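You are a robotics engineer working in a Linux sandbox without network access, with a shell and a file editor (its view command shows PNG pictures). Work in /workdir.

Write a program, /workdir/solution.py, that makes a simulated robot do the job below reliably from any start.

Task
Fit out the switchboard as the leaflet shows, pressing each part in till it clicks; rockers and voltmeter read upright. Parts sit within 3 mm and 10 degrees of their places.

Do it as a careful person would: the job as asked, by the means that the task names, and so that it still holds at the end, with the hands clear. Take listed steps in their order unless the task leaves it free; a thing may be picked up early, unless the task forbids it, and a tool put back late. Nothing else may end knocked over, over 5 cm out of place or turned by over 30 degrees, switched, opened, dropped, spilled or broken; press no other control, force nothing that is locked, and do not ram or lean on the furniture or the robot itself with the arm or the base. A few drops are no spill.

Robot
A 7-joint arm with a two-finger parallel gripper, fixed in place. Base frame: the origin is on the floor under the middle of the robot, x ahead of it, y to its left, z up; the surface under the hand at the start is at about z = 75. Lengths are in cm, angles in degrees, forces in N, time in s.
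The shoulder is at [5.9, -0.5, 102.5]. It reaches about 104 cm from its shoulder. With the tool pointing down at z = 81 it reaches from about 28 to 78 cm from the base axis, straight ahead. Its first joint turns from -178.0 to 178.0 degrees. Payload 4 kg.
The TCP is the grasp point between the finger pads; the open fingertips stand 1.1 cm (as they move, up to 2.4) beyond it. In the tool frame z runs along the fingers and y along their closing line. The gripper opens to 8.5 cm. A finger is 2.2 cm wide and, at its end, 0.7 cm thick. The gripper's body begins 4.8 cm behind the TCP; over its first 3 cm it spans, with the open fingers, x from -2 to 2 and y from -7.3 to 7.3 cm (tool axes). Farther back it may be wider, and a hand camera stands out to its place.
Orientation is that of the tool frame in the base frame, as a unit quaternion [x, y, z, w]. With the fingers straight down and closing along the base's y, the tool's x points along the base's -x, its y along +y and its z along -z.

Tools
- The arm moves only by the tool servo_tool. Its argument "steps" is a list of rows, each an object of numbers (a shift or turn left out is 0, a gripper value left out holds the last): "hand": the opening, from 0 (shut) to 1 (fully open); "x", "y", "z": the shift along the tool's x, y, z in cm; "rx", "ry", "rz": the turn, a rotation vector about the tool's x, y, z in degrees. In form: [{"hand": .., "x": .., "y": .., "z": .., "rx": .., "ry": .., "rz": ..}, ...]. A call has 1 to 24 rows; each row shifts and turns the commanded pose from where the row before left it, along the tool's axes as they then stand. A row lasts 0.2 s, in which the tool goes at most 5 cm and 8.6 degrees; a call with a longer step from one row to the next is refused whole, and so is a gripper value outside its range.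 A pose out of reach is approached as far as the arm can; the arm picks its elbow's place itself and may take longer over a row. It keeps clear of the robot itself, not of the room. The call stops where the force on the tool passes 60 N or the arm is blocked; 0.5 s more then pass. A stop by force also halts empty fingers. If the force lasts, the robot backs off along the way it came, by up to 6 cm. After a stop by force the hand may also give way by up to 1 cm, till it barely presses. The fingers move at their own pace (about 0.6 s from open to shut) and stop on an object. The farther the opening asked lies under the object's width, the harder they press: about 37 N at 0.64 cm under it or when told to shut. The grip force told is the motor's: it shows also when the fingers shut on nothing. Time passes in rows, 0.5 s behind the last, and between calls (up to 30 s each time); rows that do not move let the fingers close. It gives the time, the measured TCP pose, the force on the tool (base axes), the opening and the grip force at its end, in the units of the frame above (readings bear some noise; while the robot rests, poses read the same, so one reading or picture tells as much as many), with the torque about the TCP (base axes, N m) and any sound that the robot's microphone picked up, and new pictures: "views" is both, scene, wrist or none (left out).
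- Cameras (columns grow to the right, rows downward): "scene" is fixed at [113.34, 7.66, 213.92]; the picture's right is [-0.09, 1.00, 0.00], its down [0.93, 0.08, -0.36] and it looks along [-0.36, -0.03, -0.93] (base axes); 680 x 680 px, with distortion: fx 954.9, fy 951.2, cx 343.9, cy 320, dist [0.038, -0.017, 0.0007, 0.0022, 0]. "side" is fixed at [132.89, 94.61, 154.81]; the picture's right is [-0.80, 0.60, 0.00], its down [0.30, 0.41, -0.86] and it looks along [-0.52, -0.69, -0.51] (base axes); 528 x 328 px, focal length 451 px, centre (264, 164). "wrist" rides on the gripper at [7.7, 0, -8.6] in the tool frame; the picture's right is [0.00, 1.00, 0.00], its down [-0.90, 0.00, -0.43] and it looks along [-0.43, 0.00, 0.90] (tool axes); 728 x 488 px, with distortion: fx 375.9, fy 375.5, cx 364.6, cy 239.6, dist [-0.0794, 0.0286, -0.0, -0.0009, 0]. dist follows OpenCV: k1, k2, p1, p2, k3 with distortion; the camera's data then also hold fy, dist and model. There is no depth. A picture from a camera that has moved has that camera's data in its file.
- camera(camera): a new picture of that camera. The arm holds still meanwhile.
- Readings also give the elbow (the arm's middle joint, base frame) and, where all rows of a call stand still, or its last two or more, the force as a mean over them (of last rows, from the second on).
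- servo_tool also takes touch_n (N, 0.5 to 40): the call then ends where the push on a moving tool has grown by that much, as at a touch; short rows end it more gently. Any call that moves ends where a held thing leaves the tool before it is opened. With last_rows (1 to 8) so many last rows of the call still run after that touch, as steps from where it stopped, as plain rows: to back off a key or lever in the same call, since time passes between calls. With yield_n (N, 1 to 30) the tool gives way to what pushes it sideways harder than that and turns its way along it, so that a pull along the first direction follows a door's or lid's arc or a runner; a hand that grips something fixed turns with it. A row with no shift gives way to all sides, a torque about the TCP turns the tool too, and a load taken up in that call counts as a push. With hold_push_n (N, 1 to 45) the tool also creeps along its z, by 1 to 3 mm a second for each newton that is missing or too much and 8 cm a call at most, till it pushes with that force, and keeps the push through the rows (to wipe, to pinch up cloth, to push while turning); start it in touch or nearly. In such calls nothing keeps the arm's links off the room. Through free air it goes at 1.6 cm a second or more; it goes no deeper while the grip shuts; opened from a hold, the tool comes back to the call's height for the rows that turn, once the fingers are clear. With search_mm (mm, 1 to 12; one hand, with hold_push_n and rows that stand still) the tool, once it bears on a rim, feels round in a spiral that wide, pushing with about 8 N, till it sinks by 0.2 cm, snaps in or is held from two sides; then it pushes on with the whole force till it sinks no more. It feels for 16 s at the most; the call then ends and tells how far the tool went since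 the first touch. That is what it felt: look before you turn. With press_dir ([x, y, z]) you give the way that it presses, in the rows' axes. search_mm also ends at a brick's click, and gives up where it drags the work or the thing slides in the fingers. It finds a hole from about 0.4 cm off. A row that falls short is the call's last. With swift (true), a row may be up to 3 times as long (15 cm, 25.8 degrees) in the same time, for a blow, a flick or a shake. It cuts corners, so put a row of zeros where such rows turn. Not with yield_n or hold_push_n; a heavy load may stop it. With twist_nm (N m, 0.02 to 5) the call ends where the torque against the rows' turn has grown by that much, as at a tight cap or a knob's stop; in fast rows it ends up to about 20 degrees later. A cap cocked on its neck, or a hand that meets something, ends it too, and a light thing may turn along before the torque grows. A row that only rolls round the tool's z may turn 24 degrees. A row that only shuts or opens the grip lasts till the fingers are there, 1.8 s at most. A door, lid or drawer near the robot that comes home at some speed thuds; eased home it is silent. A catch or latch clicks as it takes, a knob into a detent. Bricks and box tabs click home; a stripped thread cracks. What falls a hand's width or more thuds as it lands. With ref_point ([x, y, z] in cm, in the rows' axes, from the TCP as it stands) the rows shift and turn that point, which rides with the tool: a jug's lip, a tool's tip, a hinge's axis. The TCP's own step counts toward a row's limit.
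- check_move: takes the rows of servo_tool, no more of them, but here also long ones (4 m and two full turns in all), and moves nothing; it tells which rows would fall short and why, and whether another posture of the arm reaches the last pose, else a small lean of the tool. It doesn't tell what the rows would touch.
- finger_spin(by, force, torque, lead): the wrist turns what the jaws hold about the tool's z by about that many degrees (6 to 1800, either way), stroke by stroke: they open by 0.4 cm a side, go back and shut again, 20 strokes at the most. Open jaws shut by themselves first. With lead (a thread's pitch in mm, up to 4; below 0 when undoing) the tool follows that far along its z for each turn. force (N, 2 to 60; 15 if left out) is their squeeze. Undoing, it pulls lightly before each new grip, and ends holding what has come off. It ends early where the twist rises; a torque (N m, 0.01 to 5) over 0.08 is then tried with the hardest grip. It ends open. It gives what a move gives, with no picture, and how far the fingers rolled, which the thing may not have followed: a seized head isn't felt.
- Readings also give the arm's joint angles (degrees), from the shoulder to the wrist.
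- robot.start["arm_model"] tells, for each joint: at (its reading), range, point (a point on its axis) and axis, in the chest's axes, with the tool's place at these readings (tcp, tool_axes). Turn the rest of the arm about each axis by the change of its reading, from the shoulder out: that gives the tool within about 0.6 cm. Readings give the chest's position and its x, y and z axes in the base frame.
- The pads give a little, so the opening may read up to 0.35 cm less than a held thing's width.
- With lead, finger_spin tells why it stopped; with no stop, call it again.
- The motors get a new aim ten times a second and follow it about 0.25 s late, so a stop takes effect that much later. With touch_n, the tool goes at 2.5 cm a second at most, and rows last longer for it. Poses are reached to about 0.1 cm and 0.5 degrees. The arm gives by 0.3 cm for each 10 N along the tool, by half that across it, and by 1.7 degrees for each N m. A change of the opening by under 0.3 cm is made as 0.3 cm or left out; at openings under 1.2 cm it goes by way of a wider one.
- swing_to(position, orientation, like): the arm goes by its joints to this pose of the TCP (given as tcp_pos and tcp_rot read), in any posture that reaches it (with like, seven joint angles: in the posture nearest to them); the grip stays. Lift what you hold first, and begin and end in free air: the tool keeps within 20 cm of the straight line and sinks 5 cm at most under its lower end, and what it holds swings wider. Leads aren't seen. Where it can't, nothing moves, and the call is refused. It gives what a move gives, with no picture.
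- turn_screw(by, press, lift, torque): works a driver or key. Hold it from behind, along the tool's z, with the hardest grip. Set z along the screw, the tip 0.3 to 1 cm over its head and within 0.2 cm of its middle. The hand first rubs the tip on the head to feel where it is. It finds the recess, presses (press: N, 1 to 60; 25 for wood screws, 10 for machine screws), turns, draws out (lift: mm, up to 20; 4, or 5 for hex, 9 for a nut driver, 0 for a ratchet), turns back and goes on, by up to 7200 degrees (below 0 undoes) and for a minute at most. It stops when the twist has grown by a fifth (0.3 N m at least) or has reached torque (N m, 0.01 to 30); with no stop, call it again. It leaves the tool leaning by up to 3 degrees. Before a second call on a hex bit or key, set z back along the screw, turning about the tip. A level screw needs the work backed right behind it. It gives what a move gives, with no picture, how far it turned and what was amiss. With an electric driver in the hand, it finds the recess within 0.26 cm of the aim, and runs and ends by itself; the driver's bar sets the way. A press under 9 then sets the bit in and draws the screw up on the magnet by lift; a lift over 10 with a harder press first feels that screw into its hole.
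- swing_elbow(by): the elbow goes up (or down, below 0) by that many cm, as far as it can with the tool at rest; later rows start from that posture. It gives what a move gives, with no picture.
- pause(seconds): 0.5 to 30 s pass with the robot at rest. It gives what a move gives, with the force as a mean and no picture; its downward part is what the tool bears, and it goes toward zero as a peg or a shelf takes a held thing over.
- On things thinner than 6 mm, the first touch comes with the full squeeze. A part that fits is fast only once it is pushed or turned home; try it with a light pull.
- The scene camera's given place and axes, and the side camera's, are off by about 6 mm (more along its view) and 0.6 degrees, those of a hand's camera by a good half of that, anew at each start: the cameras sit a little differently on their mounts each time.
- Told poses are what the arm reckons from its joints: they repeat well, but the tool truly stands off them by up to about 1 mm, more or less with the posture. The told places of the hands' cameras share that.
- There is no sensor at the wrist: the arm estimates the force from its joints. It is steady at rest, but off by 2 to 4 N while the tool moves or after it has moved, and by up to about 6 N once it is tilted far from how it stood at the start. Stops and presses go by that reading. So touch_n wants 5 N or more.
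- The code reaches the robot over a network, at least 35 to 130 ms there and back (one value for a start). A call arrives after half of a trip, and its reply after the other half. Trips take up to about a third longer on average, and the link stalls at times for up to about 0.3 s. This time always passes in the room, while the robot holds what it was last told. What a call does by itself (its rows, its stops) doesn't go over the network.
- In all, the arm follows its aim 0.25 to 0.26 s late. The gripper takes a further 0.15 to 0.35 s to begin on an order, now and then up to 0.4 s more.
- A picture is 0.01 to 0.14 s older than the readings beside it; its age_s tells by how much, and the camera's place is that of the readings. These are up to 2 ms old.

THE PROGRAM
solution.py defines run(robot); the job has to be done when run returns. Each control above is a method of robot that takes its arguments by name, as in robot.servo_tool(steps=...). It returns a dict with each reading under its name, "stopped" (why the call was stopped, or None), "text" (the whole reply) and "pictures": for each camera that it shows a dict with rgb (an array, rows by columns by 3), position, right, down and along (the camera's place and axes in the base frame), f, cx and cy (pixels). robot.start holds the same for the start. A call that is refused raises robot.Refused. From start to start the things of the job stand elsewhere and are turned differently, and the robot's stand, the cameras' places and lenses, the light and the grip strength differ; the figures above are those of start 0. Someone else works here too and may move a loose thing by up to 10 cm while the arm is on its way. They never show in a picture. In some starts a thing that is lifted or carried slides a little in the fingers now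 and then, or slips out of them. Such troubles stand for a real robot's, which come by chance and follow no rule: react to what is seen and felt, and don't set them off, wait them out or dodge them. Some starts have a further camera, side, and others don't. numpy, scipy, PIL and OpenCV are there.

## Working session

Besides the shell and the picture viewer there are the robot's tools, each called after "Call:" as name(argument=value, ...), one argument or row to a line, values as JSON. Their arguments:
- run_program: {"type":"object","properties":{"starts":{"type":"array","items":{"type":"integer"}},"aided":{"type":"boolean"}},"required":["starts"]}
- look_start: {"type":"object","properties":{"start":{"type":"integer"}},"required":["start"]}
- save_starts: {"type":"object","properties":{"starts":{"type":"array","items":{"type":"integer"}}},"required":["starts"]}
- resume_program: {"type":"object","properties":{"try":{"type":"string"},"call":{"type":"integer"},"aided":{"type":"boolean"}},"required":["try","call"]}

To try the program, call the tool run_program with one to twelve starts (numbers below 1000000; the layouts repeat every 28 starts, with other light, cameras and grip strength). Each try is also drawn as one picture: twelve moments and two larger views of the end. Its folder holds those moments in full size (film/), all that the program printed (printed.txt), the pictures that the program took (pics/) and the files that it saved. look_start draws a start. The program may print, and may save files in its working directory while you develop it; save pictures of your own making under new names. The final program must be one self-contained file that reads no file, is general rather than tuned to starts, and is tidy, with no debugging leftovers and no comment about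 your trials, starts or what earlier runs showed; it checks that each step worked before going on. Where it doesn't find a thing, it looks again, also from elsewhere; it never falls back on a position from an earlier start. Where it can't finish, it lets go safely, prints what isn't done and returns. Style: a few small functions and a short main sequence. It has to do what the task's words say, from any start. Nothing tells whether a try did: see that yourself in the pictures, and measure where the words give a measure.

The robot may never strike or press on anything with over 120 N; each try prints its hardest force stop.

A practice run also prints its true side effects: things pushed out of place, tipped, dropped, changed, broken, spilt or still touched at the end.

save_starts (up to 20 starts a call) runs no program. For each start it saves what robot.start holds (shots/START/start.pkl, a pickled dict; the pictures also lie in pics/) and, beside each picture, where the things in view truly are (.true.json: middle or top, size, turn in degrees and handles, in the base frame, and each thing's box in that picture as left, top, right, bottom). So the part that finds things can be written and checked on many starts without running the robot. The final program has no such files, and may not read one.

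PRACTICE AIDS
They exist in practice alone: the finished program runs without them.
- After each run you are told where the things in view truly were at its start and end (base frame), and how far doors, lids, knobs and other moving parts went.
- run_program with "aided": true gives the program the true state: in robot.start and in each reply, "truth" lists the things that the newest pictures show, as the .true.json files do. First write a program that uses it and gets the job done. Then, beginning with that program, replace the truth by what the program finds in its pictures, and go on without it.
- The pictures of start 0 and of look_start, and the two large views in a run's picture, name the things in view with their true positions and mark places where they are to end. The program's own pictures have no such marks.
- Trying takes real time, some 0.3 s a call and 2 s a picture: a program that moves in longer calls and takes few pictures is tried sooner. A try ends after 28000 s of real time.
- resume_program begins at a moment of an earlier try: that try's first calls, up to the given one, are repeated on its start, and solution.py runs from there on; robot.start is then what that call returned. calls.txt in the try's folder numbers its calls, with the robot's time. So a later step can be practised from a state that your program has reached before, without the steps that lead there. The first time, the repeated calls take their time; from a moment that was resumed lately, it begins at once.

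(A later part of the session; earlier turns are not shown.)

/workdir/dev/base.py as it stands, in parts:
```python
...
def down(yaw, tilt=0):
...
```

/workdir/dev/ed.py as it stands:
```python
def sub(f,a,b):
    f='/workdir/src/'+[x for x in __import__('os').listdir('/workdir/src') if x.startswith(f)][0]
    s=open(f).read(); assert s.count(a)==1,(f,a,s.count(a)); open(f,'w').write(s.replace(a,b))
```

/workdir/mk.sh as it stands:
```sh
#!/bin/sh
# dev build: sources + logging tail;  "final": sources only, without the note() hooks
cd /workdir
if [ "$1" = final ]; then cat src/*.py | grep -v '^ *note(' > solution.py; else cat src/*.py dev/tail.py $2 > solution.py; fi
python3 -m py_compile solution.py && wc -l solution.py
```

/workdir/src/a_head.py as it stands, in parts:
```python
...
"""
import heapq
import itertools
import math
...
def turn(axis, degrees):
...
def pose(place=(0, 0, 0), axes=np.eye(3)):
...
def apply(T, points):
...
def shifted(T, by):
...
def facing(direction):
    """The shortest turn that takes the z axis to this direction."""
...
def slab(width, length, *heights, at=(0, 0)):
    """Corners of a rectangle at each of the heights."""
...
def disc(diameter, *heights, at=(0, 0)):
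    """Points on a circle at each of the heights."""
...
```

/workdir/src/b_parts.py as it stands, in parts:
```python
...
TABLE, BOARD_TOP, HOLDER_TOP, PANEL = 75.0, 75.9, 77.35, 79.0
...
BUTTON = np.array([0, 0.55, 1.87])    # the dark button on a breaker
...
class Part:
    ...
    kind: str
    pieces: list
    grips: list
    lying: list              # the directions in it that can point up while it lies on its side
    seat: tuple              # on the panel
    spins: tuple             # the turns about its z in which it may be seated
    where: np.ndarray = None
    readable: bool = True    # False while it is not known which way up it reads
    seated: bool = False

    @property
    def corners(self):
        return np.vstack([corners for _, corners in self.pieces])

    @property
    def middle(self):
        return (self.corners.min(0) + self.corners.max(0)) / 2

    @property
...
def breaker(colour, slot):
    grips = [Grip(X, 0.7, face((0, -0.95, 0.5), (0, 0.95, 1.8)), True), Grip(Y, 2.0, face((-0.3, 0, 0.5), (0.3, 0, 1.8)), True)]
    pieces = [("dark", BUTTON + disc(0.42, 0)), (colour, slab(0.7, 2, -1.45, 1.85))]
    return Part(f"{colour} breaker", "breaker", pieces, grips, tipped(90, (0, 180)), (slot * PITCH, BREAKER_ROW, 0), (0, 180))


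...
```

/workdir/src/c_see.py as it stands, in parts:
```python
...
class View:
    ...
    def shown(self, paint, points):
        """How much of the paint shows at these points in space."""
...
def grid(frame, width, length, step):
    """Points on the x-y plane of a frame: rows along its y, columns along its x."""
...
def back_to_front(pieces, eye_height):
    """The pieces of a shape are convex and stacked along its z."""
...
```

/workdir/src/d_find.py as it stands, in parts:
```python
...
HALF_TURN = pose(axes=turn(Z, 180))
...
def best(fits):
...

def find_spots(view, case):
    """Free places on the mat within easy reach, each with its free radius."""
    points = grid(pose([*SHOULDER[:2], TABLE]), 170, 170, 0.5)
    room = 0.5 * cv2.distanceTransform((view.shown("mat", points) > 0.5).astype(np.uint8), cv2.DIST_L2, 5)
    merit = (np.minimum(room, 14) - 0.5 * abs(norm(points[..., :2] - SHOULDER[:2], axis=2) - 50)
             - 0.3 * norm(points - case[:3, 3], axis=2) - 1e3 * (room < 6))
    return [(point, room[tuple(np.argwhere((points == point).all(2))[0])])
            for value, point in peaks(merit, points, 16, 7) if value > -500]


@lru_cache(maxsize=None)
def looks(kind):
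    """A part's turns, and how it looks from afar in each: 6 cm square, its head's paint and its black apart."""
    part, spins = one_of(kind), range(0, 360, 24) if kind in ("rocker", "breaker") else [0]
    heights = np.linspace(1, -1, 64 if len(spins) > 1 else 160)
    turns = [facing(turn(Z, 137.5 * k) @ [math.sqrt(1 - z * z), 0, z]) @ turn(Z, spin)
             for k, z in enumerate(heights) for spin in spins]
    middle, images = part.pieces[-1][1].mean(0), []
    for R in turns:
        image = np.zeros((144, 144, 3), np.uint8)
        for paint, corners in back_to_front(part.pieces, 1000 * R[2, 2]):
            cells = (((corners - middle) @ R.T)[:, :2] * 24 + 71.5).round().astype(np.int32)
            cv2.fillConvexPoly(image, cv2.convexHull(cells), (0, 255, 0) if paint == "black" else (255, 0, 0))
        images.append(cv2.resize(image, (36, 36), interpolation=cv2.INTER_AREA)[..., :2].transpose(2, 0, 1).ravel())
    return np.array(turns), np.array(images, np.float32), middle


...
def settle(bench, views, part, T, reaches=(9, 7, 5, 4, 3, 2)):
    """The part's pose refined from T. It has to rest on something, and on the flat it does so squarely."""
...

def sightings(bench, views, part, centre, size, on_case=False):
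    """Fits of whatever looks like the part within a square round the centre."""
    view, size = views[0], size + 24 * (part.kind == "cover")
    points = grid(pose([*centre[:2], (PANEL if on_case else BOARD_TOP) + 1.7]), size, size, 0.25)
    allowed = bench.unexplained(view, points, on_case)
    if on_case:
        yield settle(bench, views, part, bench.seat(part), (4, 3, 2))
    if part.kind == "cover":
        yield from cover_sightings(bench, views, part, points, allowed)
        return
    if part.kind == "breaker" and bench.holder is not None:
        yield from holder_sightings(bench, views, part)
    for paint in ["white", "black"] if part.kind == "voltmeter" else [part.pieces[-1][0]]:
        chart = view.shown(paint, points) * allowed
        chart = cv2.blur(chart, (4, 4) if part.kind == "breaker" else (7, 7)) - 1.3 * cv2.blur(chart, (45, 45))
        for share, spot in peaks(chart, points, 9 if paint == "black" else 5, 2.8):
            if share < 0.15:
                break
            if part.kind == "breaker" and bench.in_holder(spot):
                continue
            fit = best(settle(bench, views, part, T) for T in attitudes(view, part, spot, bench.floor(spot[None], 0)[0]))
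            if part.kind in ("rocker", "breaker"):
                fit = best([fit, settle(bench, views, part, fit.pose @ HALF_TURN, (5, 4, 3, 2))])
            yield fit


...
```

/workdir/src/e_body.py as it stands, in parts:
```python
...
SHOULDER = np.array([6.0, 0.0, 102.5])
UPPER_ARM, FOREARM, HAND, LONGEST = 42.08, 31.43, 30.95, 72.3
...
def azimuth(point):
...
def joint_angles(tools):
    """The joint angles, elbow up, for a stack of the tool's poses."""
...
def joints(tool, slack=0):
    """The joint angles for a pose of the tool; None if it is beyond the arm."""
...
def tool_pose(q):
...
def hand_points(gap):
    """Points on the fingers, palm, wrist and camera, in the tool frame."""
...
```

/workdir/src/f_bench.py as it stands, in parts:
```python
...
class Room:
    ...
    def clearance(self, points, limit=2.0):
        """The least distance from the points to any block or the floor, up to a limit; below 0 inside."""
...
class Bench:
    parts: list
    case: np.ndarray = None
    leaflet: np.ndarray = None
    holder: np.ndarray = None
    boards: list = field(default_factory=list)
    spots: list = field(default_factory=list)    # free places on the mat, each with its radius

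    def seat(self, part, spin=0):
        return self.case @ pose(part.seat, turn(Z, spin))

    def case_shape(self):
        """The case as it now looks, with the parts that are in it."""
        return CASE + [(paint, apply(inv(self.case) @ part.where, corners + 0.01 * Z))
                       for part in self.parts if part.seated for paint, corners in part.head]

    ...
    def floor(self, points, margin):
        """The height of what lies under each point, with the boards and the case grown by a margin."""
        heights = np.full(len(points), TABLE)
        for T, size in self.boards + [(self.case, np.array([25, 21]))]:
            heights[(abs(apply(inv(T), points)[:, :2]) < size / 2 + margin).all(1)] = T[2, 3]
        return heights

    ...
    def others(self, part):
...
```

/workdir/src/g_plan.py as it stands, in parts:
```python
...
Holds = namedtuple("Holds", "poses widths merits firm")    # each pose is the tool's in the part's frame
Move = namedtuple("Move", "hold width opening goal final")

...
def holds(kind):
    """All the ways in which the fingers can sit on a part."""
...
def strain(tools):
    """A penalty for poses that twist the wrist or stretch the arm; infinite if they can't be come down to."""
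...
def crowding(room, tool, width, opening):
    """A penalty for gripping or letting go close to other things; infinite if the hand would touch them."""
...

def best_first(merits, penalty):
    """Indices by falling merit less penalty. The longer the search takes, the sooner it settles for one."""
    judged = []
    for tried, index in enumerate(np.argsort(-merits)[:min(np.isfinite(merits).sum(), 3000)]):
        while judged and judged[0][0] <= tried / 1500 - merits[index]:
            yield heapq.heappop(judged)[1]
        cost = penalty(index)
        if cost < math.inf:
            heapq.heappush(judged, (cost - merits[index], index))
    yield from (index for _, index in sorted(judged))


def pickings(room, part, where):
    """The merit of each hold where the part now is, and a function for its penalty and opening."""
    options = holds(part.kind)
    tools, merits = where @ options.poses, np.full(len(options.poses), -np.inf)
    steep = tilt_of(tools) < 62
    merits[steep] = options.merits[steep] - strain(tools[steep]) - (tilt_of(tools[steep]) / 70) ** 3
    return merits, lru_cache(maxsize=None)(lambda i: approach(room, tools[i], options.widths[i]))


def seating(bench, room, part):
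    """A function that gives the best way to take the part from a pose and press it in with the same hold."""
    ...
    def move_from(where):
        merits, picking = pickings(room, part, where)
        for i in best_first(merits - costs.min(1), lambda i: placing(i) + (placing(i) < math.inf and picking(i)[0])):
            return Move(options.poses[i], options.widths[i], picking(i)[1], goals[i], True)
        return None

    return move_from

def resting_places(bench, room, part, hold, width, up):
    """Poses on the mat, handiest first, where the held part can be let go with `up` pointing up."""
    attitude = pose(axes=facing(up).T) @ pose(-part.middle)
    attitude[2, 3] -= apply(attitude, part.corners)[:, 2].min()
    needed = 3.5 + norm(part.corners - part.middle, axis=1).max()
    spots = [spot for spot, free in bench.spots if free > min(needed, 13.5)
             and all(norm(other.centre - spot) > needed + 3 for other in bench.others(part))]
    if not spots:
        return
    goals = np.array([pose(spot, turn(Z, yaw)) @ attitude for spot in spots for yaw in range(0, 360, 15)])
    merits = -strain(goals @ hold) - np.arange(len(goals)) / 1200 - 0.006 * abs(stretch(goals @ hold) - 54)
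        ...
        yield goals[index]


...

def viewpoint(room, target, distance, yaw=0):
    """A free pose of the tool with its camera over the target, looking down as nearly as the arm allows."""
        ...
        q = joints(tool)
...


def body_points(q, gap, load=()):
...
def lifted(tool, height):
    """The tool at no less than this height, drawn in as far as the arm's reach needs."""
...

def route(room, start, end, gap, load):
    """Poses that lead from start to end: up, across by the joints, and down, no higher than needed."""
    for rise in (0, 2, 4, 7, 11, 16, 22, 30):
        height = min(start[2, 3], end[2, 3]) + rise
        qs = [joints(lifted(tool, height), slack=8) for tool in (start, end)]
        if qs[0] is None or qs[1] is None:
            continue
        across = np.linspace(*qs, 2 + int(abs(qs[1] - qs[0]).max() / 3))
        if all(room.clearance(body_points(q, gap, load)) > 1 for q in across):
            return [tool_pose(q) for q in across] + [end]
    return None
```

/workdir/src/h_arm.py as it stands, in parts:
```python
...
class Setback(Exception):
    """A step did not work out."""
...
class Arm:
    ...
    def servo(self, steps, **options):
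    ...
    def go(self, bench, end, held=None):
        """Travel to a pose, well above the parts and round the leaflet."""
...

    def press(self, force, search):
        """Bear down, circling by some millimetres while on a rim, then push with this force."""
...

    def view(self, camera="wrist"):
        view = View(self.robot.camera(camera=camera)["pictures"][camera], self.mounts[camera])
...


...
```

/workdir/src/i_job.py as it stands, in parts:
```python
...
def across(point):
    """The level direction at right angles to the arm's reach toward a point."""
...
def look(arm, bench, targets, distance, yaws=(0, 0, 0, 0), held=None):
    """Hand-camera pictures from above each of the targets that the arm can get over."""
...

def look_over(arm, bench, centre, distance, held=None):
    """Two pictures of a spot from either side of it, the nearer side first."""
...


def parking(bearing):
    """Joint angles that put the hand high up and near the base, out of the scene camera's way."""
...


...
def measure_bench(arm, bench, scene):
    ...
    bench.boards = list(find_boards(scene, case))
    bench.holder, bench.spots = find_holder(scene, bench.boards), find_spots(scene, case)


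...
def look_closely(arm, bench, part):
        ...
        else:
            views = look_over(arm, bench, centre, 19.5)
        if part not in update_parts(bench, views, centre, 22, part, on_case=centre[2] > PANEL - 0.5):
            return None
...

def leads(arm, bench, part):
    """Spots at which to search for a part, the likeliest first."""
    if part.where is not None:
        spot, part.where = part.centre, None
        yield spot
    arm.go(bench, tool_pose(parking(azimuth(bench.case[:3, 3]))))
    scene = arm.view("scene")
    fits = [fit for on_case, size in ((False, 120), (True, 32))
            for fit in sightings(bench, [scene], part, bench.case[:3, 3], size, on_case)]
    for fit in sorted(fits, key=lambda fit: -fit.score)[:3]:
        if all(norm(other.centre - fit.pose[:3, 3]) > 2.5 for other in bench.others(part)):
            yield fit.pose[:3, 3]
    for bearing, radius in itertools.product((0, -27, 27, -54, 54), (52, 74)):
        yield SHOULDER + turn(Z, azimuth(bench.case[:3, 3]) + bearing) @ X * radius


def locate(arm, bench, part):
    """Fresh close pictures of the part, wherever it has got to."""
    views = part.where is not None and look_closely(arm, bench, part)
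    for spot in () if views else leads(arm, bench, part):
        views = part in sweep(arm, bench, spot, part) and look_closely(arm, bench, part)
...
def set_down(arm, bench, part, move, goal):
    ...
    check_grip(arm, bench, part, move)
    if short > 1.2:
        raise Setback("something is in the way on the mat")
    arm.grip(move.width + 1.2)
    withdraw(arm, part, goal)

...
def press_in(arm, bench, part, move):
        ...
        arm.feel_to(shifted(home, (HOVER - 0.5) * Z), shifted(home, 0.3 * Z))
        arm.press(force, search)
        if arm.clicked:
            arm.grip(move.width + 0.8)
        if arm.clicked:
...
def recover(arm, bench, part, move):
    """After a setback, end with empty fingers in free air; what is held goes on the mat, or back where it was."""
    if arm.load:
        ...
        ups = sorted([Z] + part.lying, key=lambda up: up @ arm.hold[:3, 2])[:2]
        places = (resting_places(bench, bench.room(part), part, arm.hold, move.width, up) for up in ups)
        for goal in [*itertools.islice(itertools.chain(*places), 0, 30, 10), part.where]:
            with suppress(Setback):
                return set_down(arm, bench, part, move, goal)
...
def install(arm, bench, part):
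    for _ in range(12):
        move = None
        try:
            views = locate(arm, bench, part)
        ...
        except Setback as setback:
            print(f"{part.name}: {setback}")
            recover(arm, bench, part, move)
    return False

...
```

```bash
cd /workdir; cat > /tmp/e.py <<'E'
exec(open('/workdir/dev/ed.py').read())
def cut(f,a,b,new):
    f='/workdir/src/'+[x for x in __import__('os').listdir('/workdir/src') if x.startswith(f)][0]
    s=open(f).read(); i=s.index(a); j=s.index(b,i) if b else len(s); open(f,'w').write(s[:i]+new+s[j:])
open('/workdir/dev/ed.py','a').write('''

def cut(f,a,b,new):
    f='/workdir/src/'+[x for x in __import__('os').listdir('/workdir/src') if x.startswith(f)][0]
    s=open(f).read(); i=s.index(a); j=s.index(b,i) if b else len(s); open(f,'w').write(s[:i]+new+s[j:])
''')
sub('a_','import heapq\n','')
# ---- parts
sub('b_','''    pieces = [("dark", BUTTON + disc(0.42, 0)), (colour, slab(0.7, 2, -1.45, 1.85))]
''','''    pieces = [*[("metal", slab(0.1, 0.55, -1.45, -0.85, at=(0, y))) for y in (-0.47, 0.47)],
              ("dark", BUTTON + disc(0.42, 0)), (colour, slab(0.7, 2, -0.85, 1.85))]
''')
sub('b_','''    seated: bool = False
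''','''    seated: bool = False
    setbacks: int = 0
''')
# ---- finding
cut('d_','def find_spots','@lru_cache','''def find_spots(view, bench):
    """Level places on the mat and the boards: x, y, z and the distance from the leaflet or the table's edge."""
    points = grid(pose([*SHOULDER[:2], TABLE]), 190, 190, 1)
    low, high = bench.floor(points, -3), bench.floor(points, 3)
    table = ((view.shown("mat", points) > 0.5) | (high > TABLE)).astype(np.uint8)
    inland = cv2.distanceTransform(cv2.morphologyEx(table, cv2.MORPH_CLOSE, np.ones((9, 9))), cv2.DIST_L2, 5)
    level = (low == high) & (high < PANEL) & (inland > 7)
    return np.dstack([points[..., :2], high, inland])[::4, ::4][level[::4, ::4]]


''')
sub('d_','''            if part.kind in ("rocker", "breaker"):
                fit = best([fit, settle(bench, views, part, fit.pose @ HALF_TURN, (5, 4, 3, 2))])
            yield fit
''','''            yield best([fit] + [settle(bench, views, part, fit.pose @ twin, (5, 4, 3, 2)) for twin in twins(part)])
''')
sub('d_','''def sightings(bench''','''def twins(part):
    """The half turns after which a part looks much the same."""
    middle = pose(part.pieces[-1][1].mean(0) * Z)
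    axes = {"rocker": [Z], "breaker": [X, Y, Z], "cap": [X]}.get(part.kind, [])
    return [middle @ pose(axes=turn(axis, 180)) @ inv(middle) for axis in axes]


def sightings(bench''')
sub('d_','''        for paint, corners in back_to_front(part.pieces, 1000 * R[2, 2]):
''','''        for paint, corners in back_to_front(part.pieces[-1:] if kind == "breaker" else part.pieces, 1000 * R[2, 2]):
''')
# ---- bench
sub('f_','''    spots: list = field(default_factory=list)    # free places on the mat, each with its radius
''','''    spots: np.ndarray = None
''')
sub('f_','''        heights = np.full(len(points), TABLE)
''','''        heights = np.full(points.shape[:-1], TABLE)
''')
sub('f_','''(abs(apply(inv(T), points)[:, :2]) < size / 2 + margin).all(1)''','''(abs(apply(inv(T), points)[..., :2]) < size / 2 + margin).all(-1)''')
# ---- planning
sub('g_','"hold width opening goal final"','"cost hold width opening goal final"')
cut('g_','def best_first','def pickings','''def best_first(poses, merits, penalty, apart=10):
    """Costs and indices, by falling merit less penalty, of poses that are turned some degrees apart.

    The longer the search takes, the sooner it settles for one.
    """
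    merits, judged = merits.copy(), []
    for tried in range(3000):
        index = merits.argmax()
        if judged and min(judged)[0] <= tried / 1500 - merits[index]:
            yield min(judged)
            alike = (poses[:, :3, :3] * poses[min(judged)[1], :3, :3]).sum((1, 2)) > 1 + 2 * math.cos(math.radians(apart))
            merits[alike], judged = -np.inf, [(cost, i) for cost, i in judged if not alike[i]]
        elif merits[index] == -np.inf:
            return
        else:
            cost, merits[index] = penalty(index) - merits[index], -np.inf
            judged += [(cost, index)] * (cost < math.inf)


''')
sub('g_','''        for i in best_first(merits - costs.min(1), lambda i: placing(i) + (placing(i) < math.inf and picking(i)[0])):
            return Move(options.poses[i], options.widths[i], picking(i)[1], goals[i], True)
        return None
''','''        ranked = best_first(options.poses, merits - costs.min(1), lambda i: placing(i) + (placing(i) < math.inf and picking(i)[0]))
        return next((Move(cost, options.poses[i], options.widths[i], picking(i)[1], goals[i], True) for cost, i in ranked), None)
''')
cut('g_','def resting_places','def viewpoint','''def resting_places(bench, room, part, start, hold, width, up):
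    """Costs and poses, handiest first, in which the part held at `start` can be let go with `up` pointing up."""
    attitude = pose(axes=facing(up).T) @ pose(-part.middle)
    attitude[2, 3] -= apply(attitude, part.corners)[:, 2].min()
    spots = bench.spots
    for other in bench.others(part):
        spots = spots[norm(spots[:, :3] - other.centre, axis=1) > 7.5]
    goals = np.tile([pose(axes=turn(Z, yaw)) @ attitude for yaw in range(0, 360, 15)], (len(spots), 1, 1))
    spots = spots.repeat(24, 0)
    goals[:, :3, 3] += spots[:, :3]
    tools, places = goals @ hold, spots[:, :2]
    merits = (np.minimum(spots[:, 3], 20) / 25 - strain(tools) - abs(joint_angles(tools) - joint_angles(start[None])).max(1) / 300
              - norm(places - start[:2, 3], axis=1) / 70 - norm(places - bench.case[:2, 3], axis=1) / 140
              - np.maximum(norm(places - SHOULDER[:2], axis=1) - 66, 0) / 20)
    merits[norm(tools[:, :2, 3] - HAND * tools[:, :2, 2] - bench.case[:2, 3], axis=1) > 55] = -np.inf    # the wrist stays over the table

    def penalty(index):
        corners = apply(goals[index], part.corners)
        free = np.ptp(bench.floor(corners, 1)) == 0 and room.clearance(corners + Z) > 0.9
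        return crowding(room, tools[index], width, width + 1.2) if free else math.inf

    return ((cost, goals[index]) for cost, index in best_first(goals, merits, penalty, 50))


def move_to_rest(bench, room, part, where, ups, next_move, hold_count, place_count):
    """The best way to set the part down with one of `ups` pointing up, counting in the `next_move` from there."""
    options, (merits, picking), ups = holds(part.kind), pickings(room, part, where), np.array(ups)
    level = abs(options.poses[:, :3, 1] @ ups.T)
    tilts = np.degrees(np.arccos(np.clip(-options.poses[:, :3, 2] @ ups.T, -1, 1)))
    costs = np.where((level < 0.2) & (tilts < 72), level + (tilts / 70) ** 3, np.inf)
    ups, moves = ups[costs.argmin(1)], []

    def penalty(i):
        lowest = (apply(options.poses[i], hand_points(round(options.widths[i], 1))) @ ups[i]).min()
        clear = lowest - (part.corners @ ups[i]).min()
        return picking(i)[0] + max(0, 0.8 - clear) if clear > 0.25 else math.inf

    for tried, (cost, i) in enumerate(best_first(options.poses, merits - costs.min(1), penalty), 1):
        hold, width = options.poses[i], options.widths[i]
        for effort, goal in itertools.islice(resting_places(bench, room, part, where @ hold, hold, width, ups[i]), place_count):
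            if then := next_move(goal):
                moves.append(Move(cost + effort + then.cost, hold, width, picking(i)[1], goal, False))
        if tried >= hold_count * (1 if moves else 2):
            break
    return min(moves, key=lambda move: move.cost, default=None)


def plan(bench, part):
    """The next move: into the seat; else upright onto a free spot; else onto one on its side."""
    room = bench.room(part)
    seat_it = seating(bench, room, part)

    def stand_it(where, hold_count=2):
        return move_to_rest(bench, room, part, where, [Z], seat_it, hold_count, 1)

    return ((part.readable and seat_it(part.where)) or stand_it(part.where, 4)
            or (part.lying and move_to_rest(bench, room, part, part.where, part.lying, stand_it, 2, 5)))


''')
cut('g_','def route','','''def route(room, start, end, gap, load):
    """Poses that lead from start to end: up, across by the joints no higher than needed, and down."""
    def at_height(tool, height):
        return lifted(shifted(tool, (height - tool[2, 3]) * Z), height)

    def free(tool):
        q = joints(tool, slack=8)
        return q is not None and room.clearance(body_points(q, gap, load)) > 1

    ends = joint_angles(np.array([start, end]))
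    tools = [tool_pose(q) for q in np.linspace(*ends, 2 + int(np.ptp(ends, axis=0).max() / 3))]
    heights = np.array([next((height for height in np.arange(lowest, 128) if free(at_height(tool, height))), np.inf)
                        for tool, lowest in zip(tools, np.linspace(start[2, 3], end[2, 3], len(tools)))])
    if np.isinf(heights).any():
        return None
    steps = abs(np.subtract.outer(*[np.arange(len(tools))] * 2))
    slope = max(1.5, 2 * abs(end[2, 3] - start[2, 3]) / len(tools))
    raises = (heights - slope * np.maximum(steps - 1, 0)).max(1)
    return [at_height(tool, height) for tool, height in zip(tools, raises)] + [end]
''')
# ---- arm
cut('h_','    def press(','    def view(','''    def press(self, force, **search):
        """Bear straight down with a force; a search circles by some millimetres while it is on a rim."""
        self.servo([{}] * 5, hold_push_n=force, press_dir=(self.tool[:3, :3].T @ -Z).tolist(), **search)

''')
# ---- job
cut('i_','def look_over','def parking','''def look_over(arm, bench, centre, distance, held=None, yaw=0):
    """Two pictures of a spot from either side of it, the nearer side first."""
    sides = [centre + side * (3 + 0.13 * distance) * turn(Z, yaw) @ across(centre) for side in (-1, 1)]
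    return look(arm, bench, sorted(sides, key=lambda p: norm(p - arm.tool[:3, 3])), distance, (yaw, yaw), held)


''')
sub('i_','find_spots(scene, case)','find_spots(scene, bench)')
sub('i_','''            views = look_over(arm, bench, centre, 19.5)
''','''            views = look_over(arm, bench, centre, 19.5, yaw=(0, 50, -50)[part.setbacks % 3])
''')
cut('i_','def leads','def locate','''def leads(arm, bench, part):
    """Spots at which to search for a part: where it was, what the scene camera suggests, then all over the table."""
    last, spots = bench.case[:3, 3], bench.spots[:, :3]
    if part.where is not None:
        last, part.where = part.centre, None
        yield last
    arm.go(bench, tool_pose(parking(azimuth(bench.case[:3, 3]))))
    scene = arm.view("scene")
    fits = [fit for on_case, size in ((False, 120), (True, 32))
            for fit in sightings(bench, [scene], part, bench.case[:3, 3], size, on_case)]
    for spot in [fit.pose[:3, 3] for fit in sorted(fits, key=lambda fit: -fit.score)[:3]]:
        if norm(spots - spot, axis=1).min() < 17 and all(norm(other.centre - spot) > 2.5 for other in bench.others(part)):
            yield spot
    while len(spots):
        spot = spots[norm(spots - last, axis=1).argmin()]
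        spots = spots[norm(spots - spot, axis=1) > 22]
        yield spot


''')
sub('i_','''    if short > 1.2:
        raise Setback("something is in the way on the mat")
''','''    if short > 1.2:
        bench.spots = bench.spots[norm(bench.spots[:, :3] - goal[:3, 3], axis=1) > 10]
        raise Setback("something lies where it was to be set down")
''')
sub('i_','''        arm.press(force, search)
        if arm.clicked:
''','''        arm.press(9)
        if arm.tool[2, 3] > home[2, 3] + 0.55 and not arm.clicked:
            arm.press(10, search_mm=search)
        if arm.tool[2, 3] < home[2, 3] + 1.2:
            arm.press(force)
        arm.press(4)
        if arm.clicked:
''')
sub('i_','''        places = (resting_places(bench, bench.room(part), part, arm.hold, move.width, up) for up in ups)
        for goal in [*itertools.islice(itertools.chain(*places), 0, 30, 10), part.where]:
''','''        places = (goal for up in ups * 2 for _, goal in itertools.islice(
            resting_places(bench, bench.room(part), part, arm.tool, arm.hold, move.width, up), 1))
        for goal in itertools.chain(places, [part.where]):
''')
sub('i_','what is held goes on the mat, or back where it was','what is held goes on a free spot, or back where it was')
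sub('i_','''    for _ in range(12):
        move = None
''','''    while part.setbacks < 8:
        move = None
''')
sub('i_','''            print(f"{part.name}: {setback}")
''','''            print(f"{part.name}: {setback}")
            part.setbacks += 1
''')
E
python3 /tmp/e.py; ./mk.sh; python3 dev/t9.py 012_start0 012_start18 breaker; cat dev/t3.py | head -30
```

```text
1610 solution.py
start0 66 orange breaker [0.06 0.07 0.06] tilt 0/0 z 77.6 sup 0.62 cpu 0.1
start0 71 orange breaker [0.08 0.06 0.06] tilt 0/0 z 77.6 sup 0.61 cpu 0.1
start0 76 red breaker    [0.11 0.04 0.06] tilt 0/0 z 77.6 sup 0.56 cpu 0.1
start0 82 red breaker    [ 0.09  0.17 -0.04] tilt 0/3 z 76.7 sup 0.45 cpu 0.5
start0 88 red breaker    [0.06 0.04 0.05] tilt 90/90 z 75.4 sup 0.80 cpu 0.4
start0 92 red breaker    [0.07 0.04 0.05] tilt 90/90 z 75.4 sup 0.72 cpu 0.5
start0 96 red breaker    [0.05 0.05 0.05] tilt 90/90 z 75.4 sup 0.74 cpu 0.4
start0 100 red breaker    [0.06 0.03 0.05] tilt 90/90 z 75.4 sup 0.73 cpu 0.5
start0 104 red breaker    [0.07 0.06 0.05] tilt 90/90 z 75.4 sup 0.74 cpu 0.4
start0 108 red breaker    [0.06 0.06 0.05] tilt 90/90 z 75.4 sup 0.75 cpu 0.5
start0 112 red breaker    [0.08 0.04 0.05] tilt 90/90 z 75.4 sup 0.73 cpu 0.4
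start0 116 red breaker    [0.06 0.05 0.05] tilt 90/90 z 75.4 sup 0.73 cpu 0.5
start0 120 red breaker    [0.07 0.02 0.05] tilt 90/90 z 75.4 sup 0.69 cpu 0.4
start0 124 red breaker    [0.06 0.03 0.05] tilt 90/90 z 75.4 sup 0.73 cpu 0.5
start18 92 orange breaker [-0.02 -0.03  0.06] tilt 0/0 z 77.6 sup 0.62 cpu 0.1
start18 97 orange breaker [-0.06 -0.06  0.06] tilt 0/0 z 77.6 sup 0.60 cpu 0.1
start18 102 red breaker    [-0.04 -0.03  0.06] tilt 0/0 z 77.6 sup 0.50 cpu 0.0
start18 108 red breaker    [ 0.   -0.02  0.06] tilt 0/0 z 77.6 sup 0.38 cpu 0.5
start18 109 red breaker    [-0.03 -0.04  0.06] tilt 0/0 z 77.6 sup 0.52 cpu 0.1
start18 117 red breaker    [-0.02 -0.05  0.05] tilt 90/90 z 75.4 sup 0.75 cpu 0.4
start18 121 red breaker    [-0.   -0.05  0.05] tilt 90/90 z 75.4 sup 0.73 cpu 0.4
start18 125 red breaker    [-0.01 -0.05  0.05] tilt 90/90 z 75.4 sup 0.69 cpu 0.4
start18 129 red breaker    [ 0.01 -0.04  0.05] tilt 90/90 z 75.4 sup 0.73 cpu 0.4
start18 133 red breaker    [-0.02 -0.06  0.05] tilt 90/90 z 75.4 sup 0.71 cpu 0.4
start18 137 red breaker    [-0.01 -0.03  0.05] tilt 90/90 z 75.4 sup 0.73 cpu 0.4
start18 141 red breaker    [-0.01 -0.06  0.05] tilt 90/90 z 75.4 sup 0.72 cpu 0.4
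start18 145 red breaker    [-0.01 -0.06  0.05] tilt 90/90 z 75.4 sup 0.73 cpu 0.4
start18 149 red breaker    [-0.01 -0.06  0.05] tilt 90/90 z 75.4 sup 0.70 cpu 0.4
start18 153 red breaker    [-0.   -0.03  0.05] tilt 90/90 z 75.4 sup 0.73 cpu 0.4
start18 157 red breaker    [ 0.   -0.05  0.05] tilt 90/90 z 75.4 sup 0.70 cpu 0.4
start18 161 red breaker    [-0.01 -0.03  0.05] tilt 90/90 z 75.4 sup 0.75 cpu 0.4
exec(open('/workdir/dev/tl.py').read())
def hv(p,mount):
    v=View(p,mount); hide_robot(v,'wrist',p['tool'],p['gap'],None); return v
exec('def setup'+open('dev/fitdims.py').read().split('def setup')[1].split('if __name__')[0])
TN={'voltmeter':'round voltmeter','outlet':'black power outlet','cap':'red outlet cap','cover':'clear breaker cover'}
def mkbench(s):
    P,V,C,m,c=setup(s); sv=View(load(f'shots/{s}/pics/000_scene')); d=pickle.load(open(f'shots/{s}/start.pkl','rb')); a=Arm(type('R',(),{'start':d})); hide_robot(sv,'scene',a.tool,8.5,np.array(d['elbow'])); _,Cs=find_case(sv); sv.camera=C@inv(Cs)@sv.told
    b=Bench(leaflet_parts(),C,find_leaflet(sv,C)[1],None,list(find_boards(sv,C))); b.holder=find_holder(sv,b.boards); b.spots=find_spots(sv,C)
    return P,m,sv,b
def err(part,TR):
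    ts=[t for t in TR if t['name']==TN.get(part.name,part.name)]
    if part.where is None: return 'none'
    if not ts: return 'no truth'
    t=min(ts,key=lambda t:norm(part.centre-t['centre'])); return f"{norm(part.centre-t['centre']):.2f}/{angle(part.where[:3,2],Z)-t['tilt']:.0f}"
if __name__=='__main__':
  for s in (5,6,11,13,24,27):
    P,m,sv,b=mkbench(s); t0=time.time()
    for tag in ('survey','survey2'):
        ps=[p for p in P if p['tag']==tag]; vs=[hv(p,m) for p in ps]
        c=min((T[:3,3] for T,_ in b.boards),key=lambda c:norm(c-vs[0].eye))
        update_parts(b,vs,c,40)
    TR=ps[0]['truth']+truth(s)
    print(s,'survey',[err(p,TR) for p in b.parts],round(time.time()-t0))
    out=[]
    for part in b.parts[:8]+[b.parts[8],b.parts[-1]]:
        n=TN.get(part.name,part.name); tag={'breaker':'breakers','cover':'cover'}.get(part.kind,n)
        ps=[p for p in P if p['tag']==tag]
        if tag=='cover': ps=[p for p in P if p['tag']=='survey2']+ps
        vs=[hv(p,m) for p in ps]; TR=ps[0]['truth']+truth(s); c=np.array([t for t in TR if t['name']==n][0]['centre'])
        near=[p for p in b.parts if p.where is None or norm(p.centre-c)<22 and (p.kind!='cover' or part is p)]
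```

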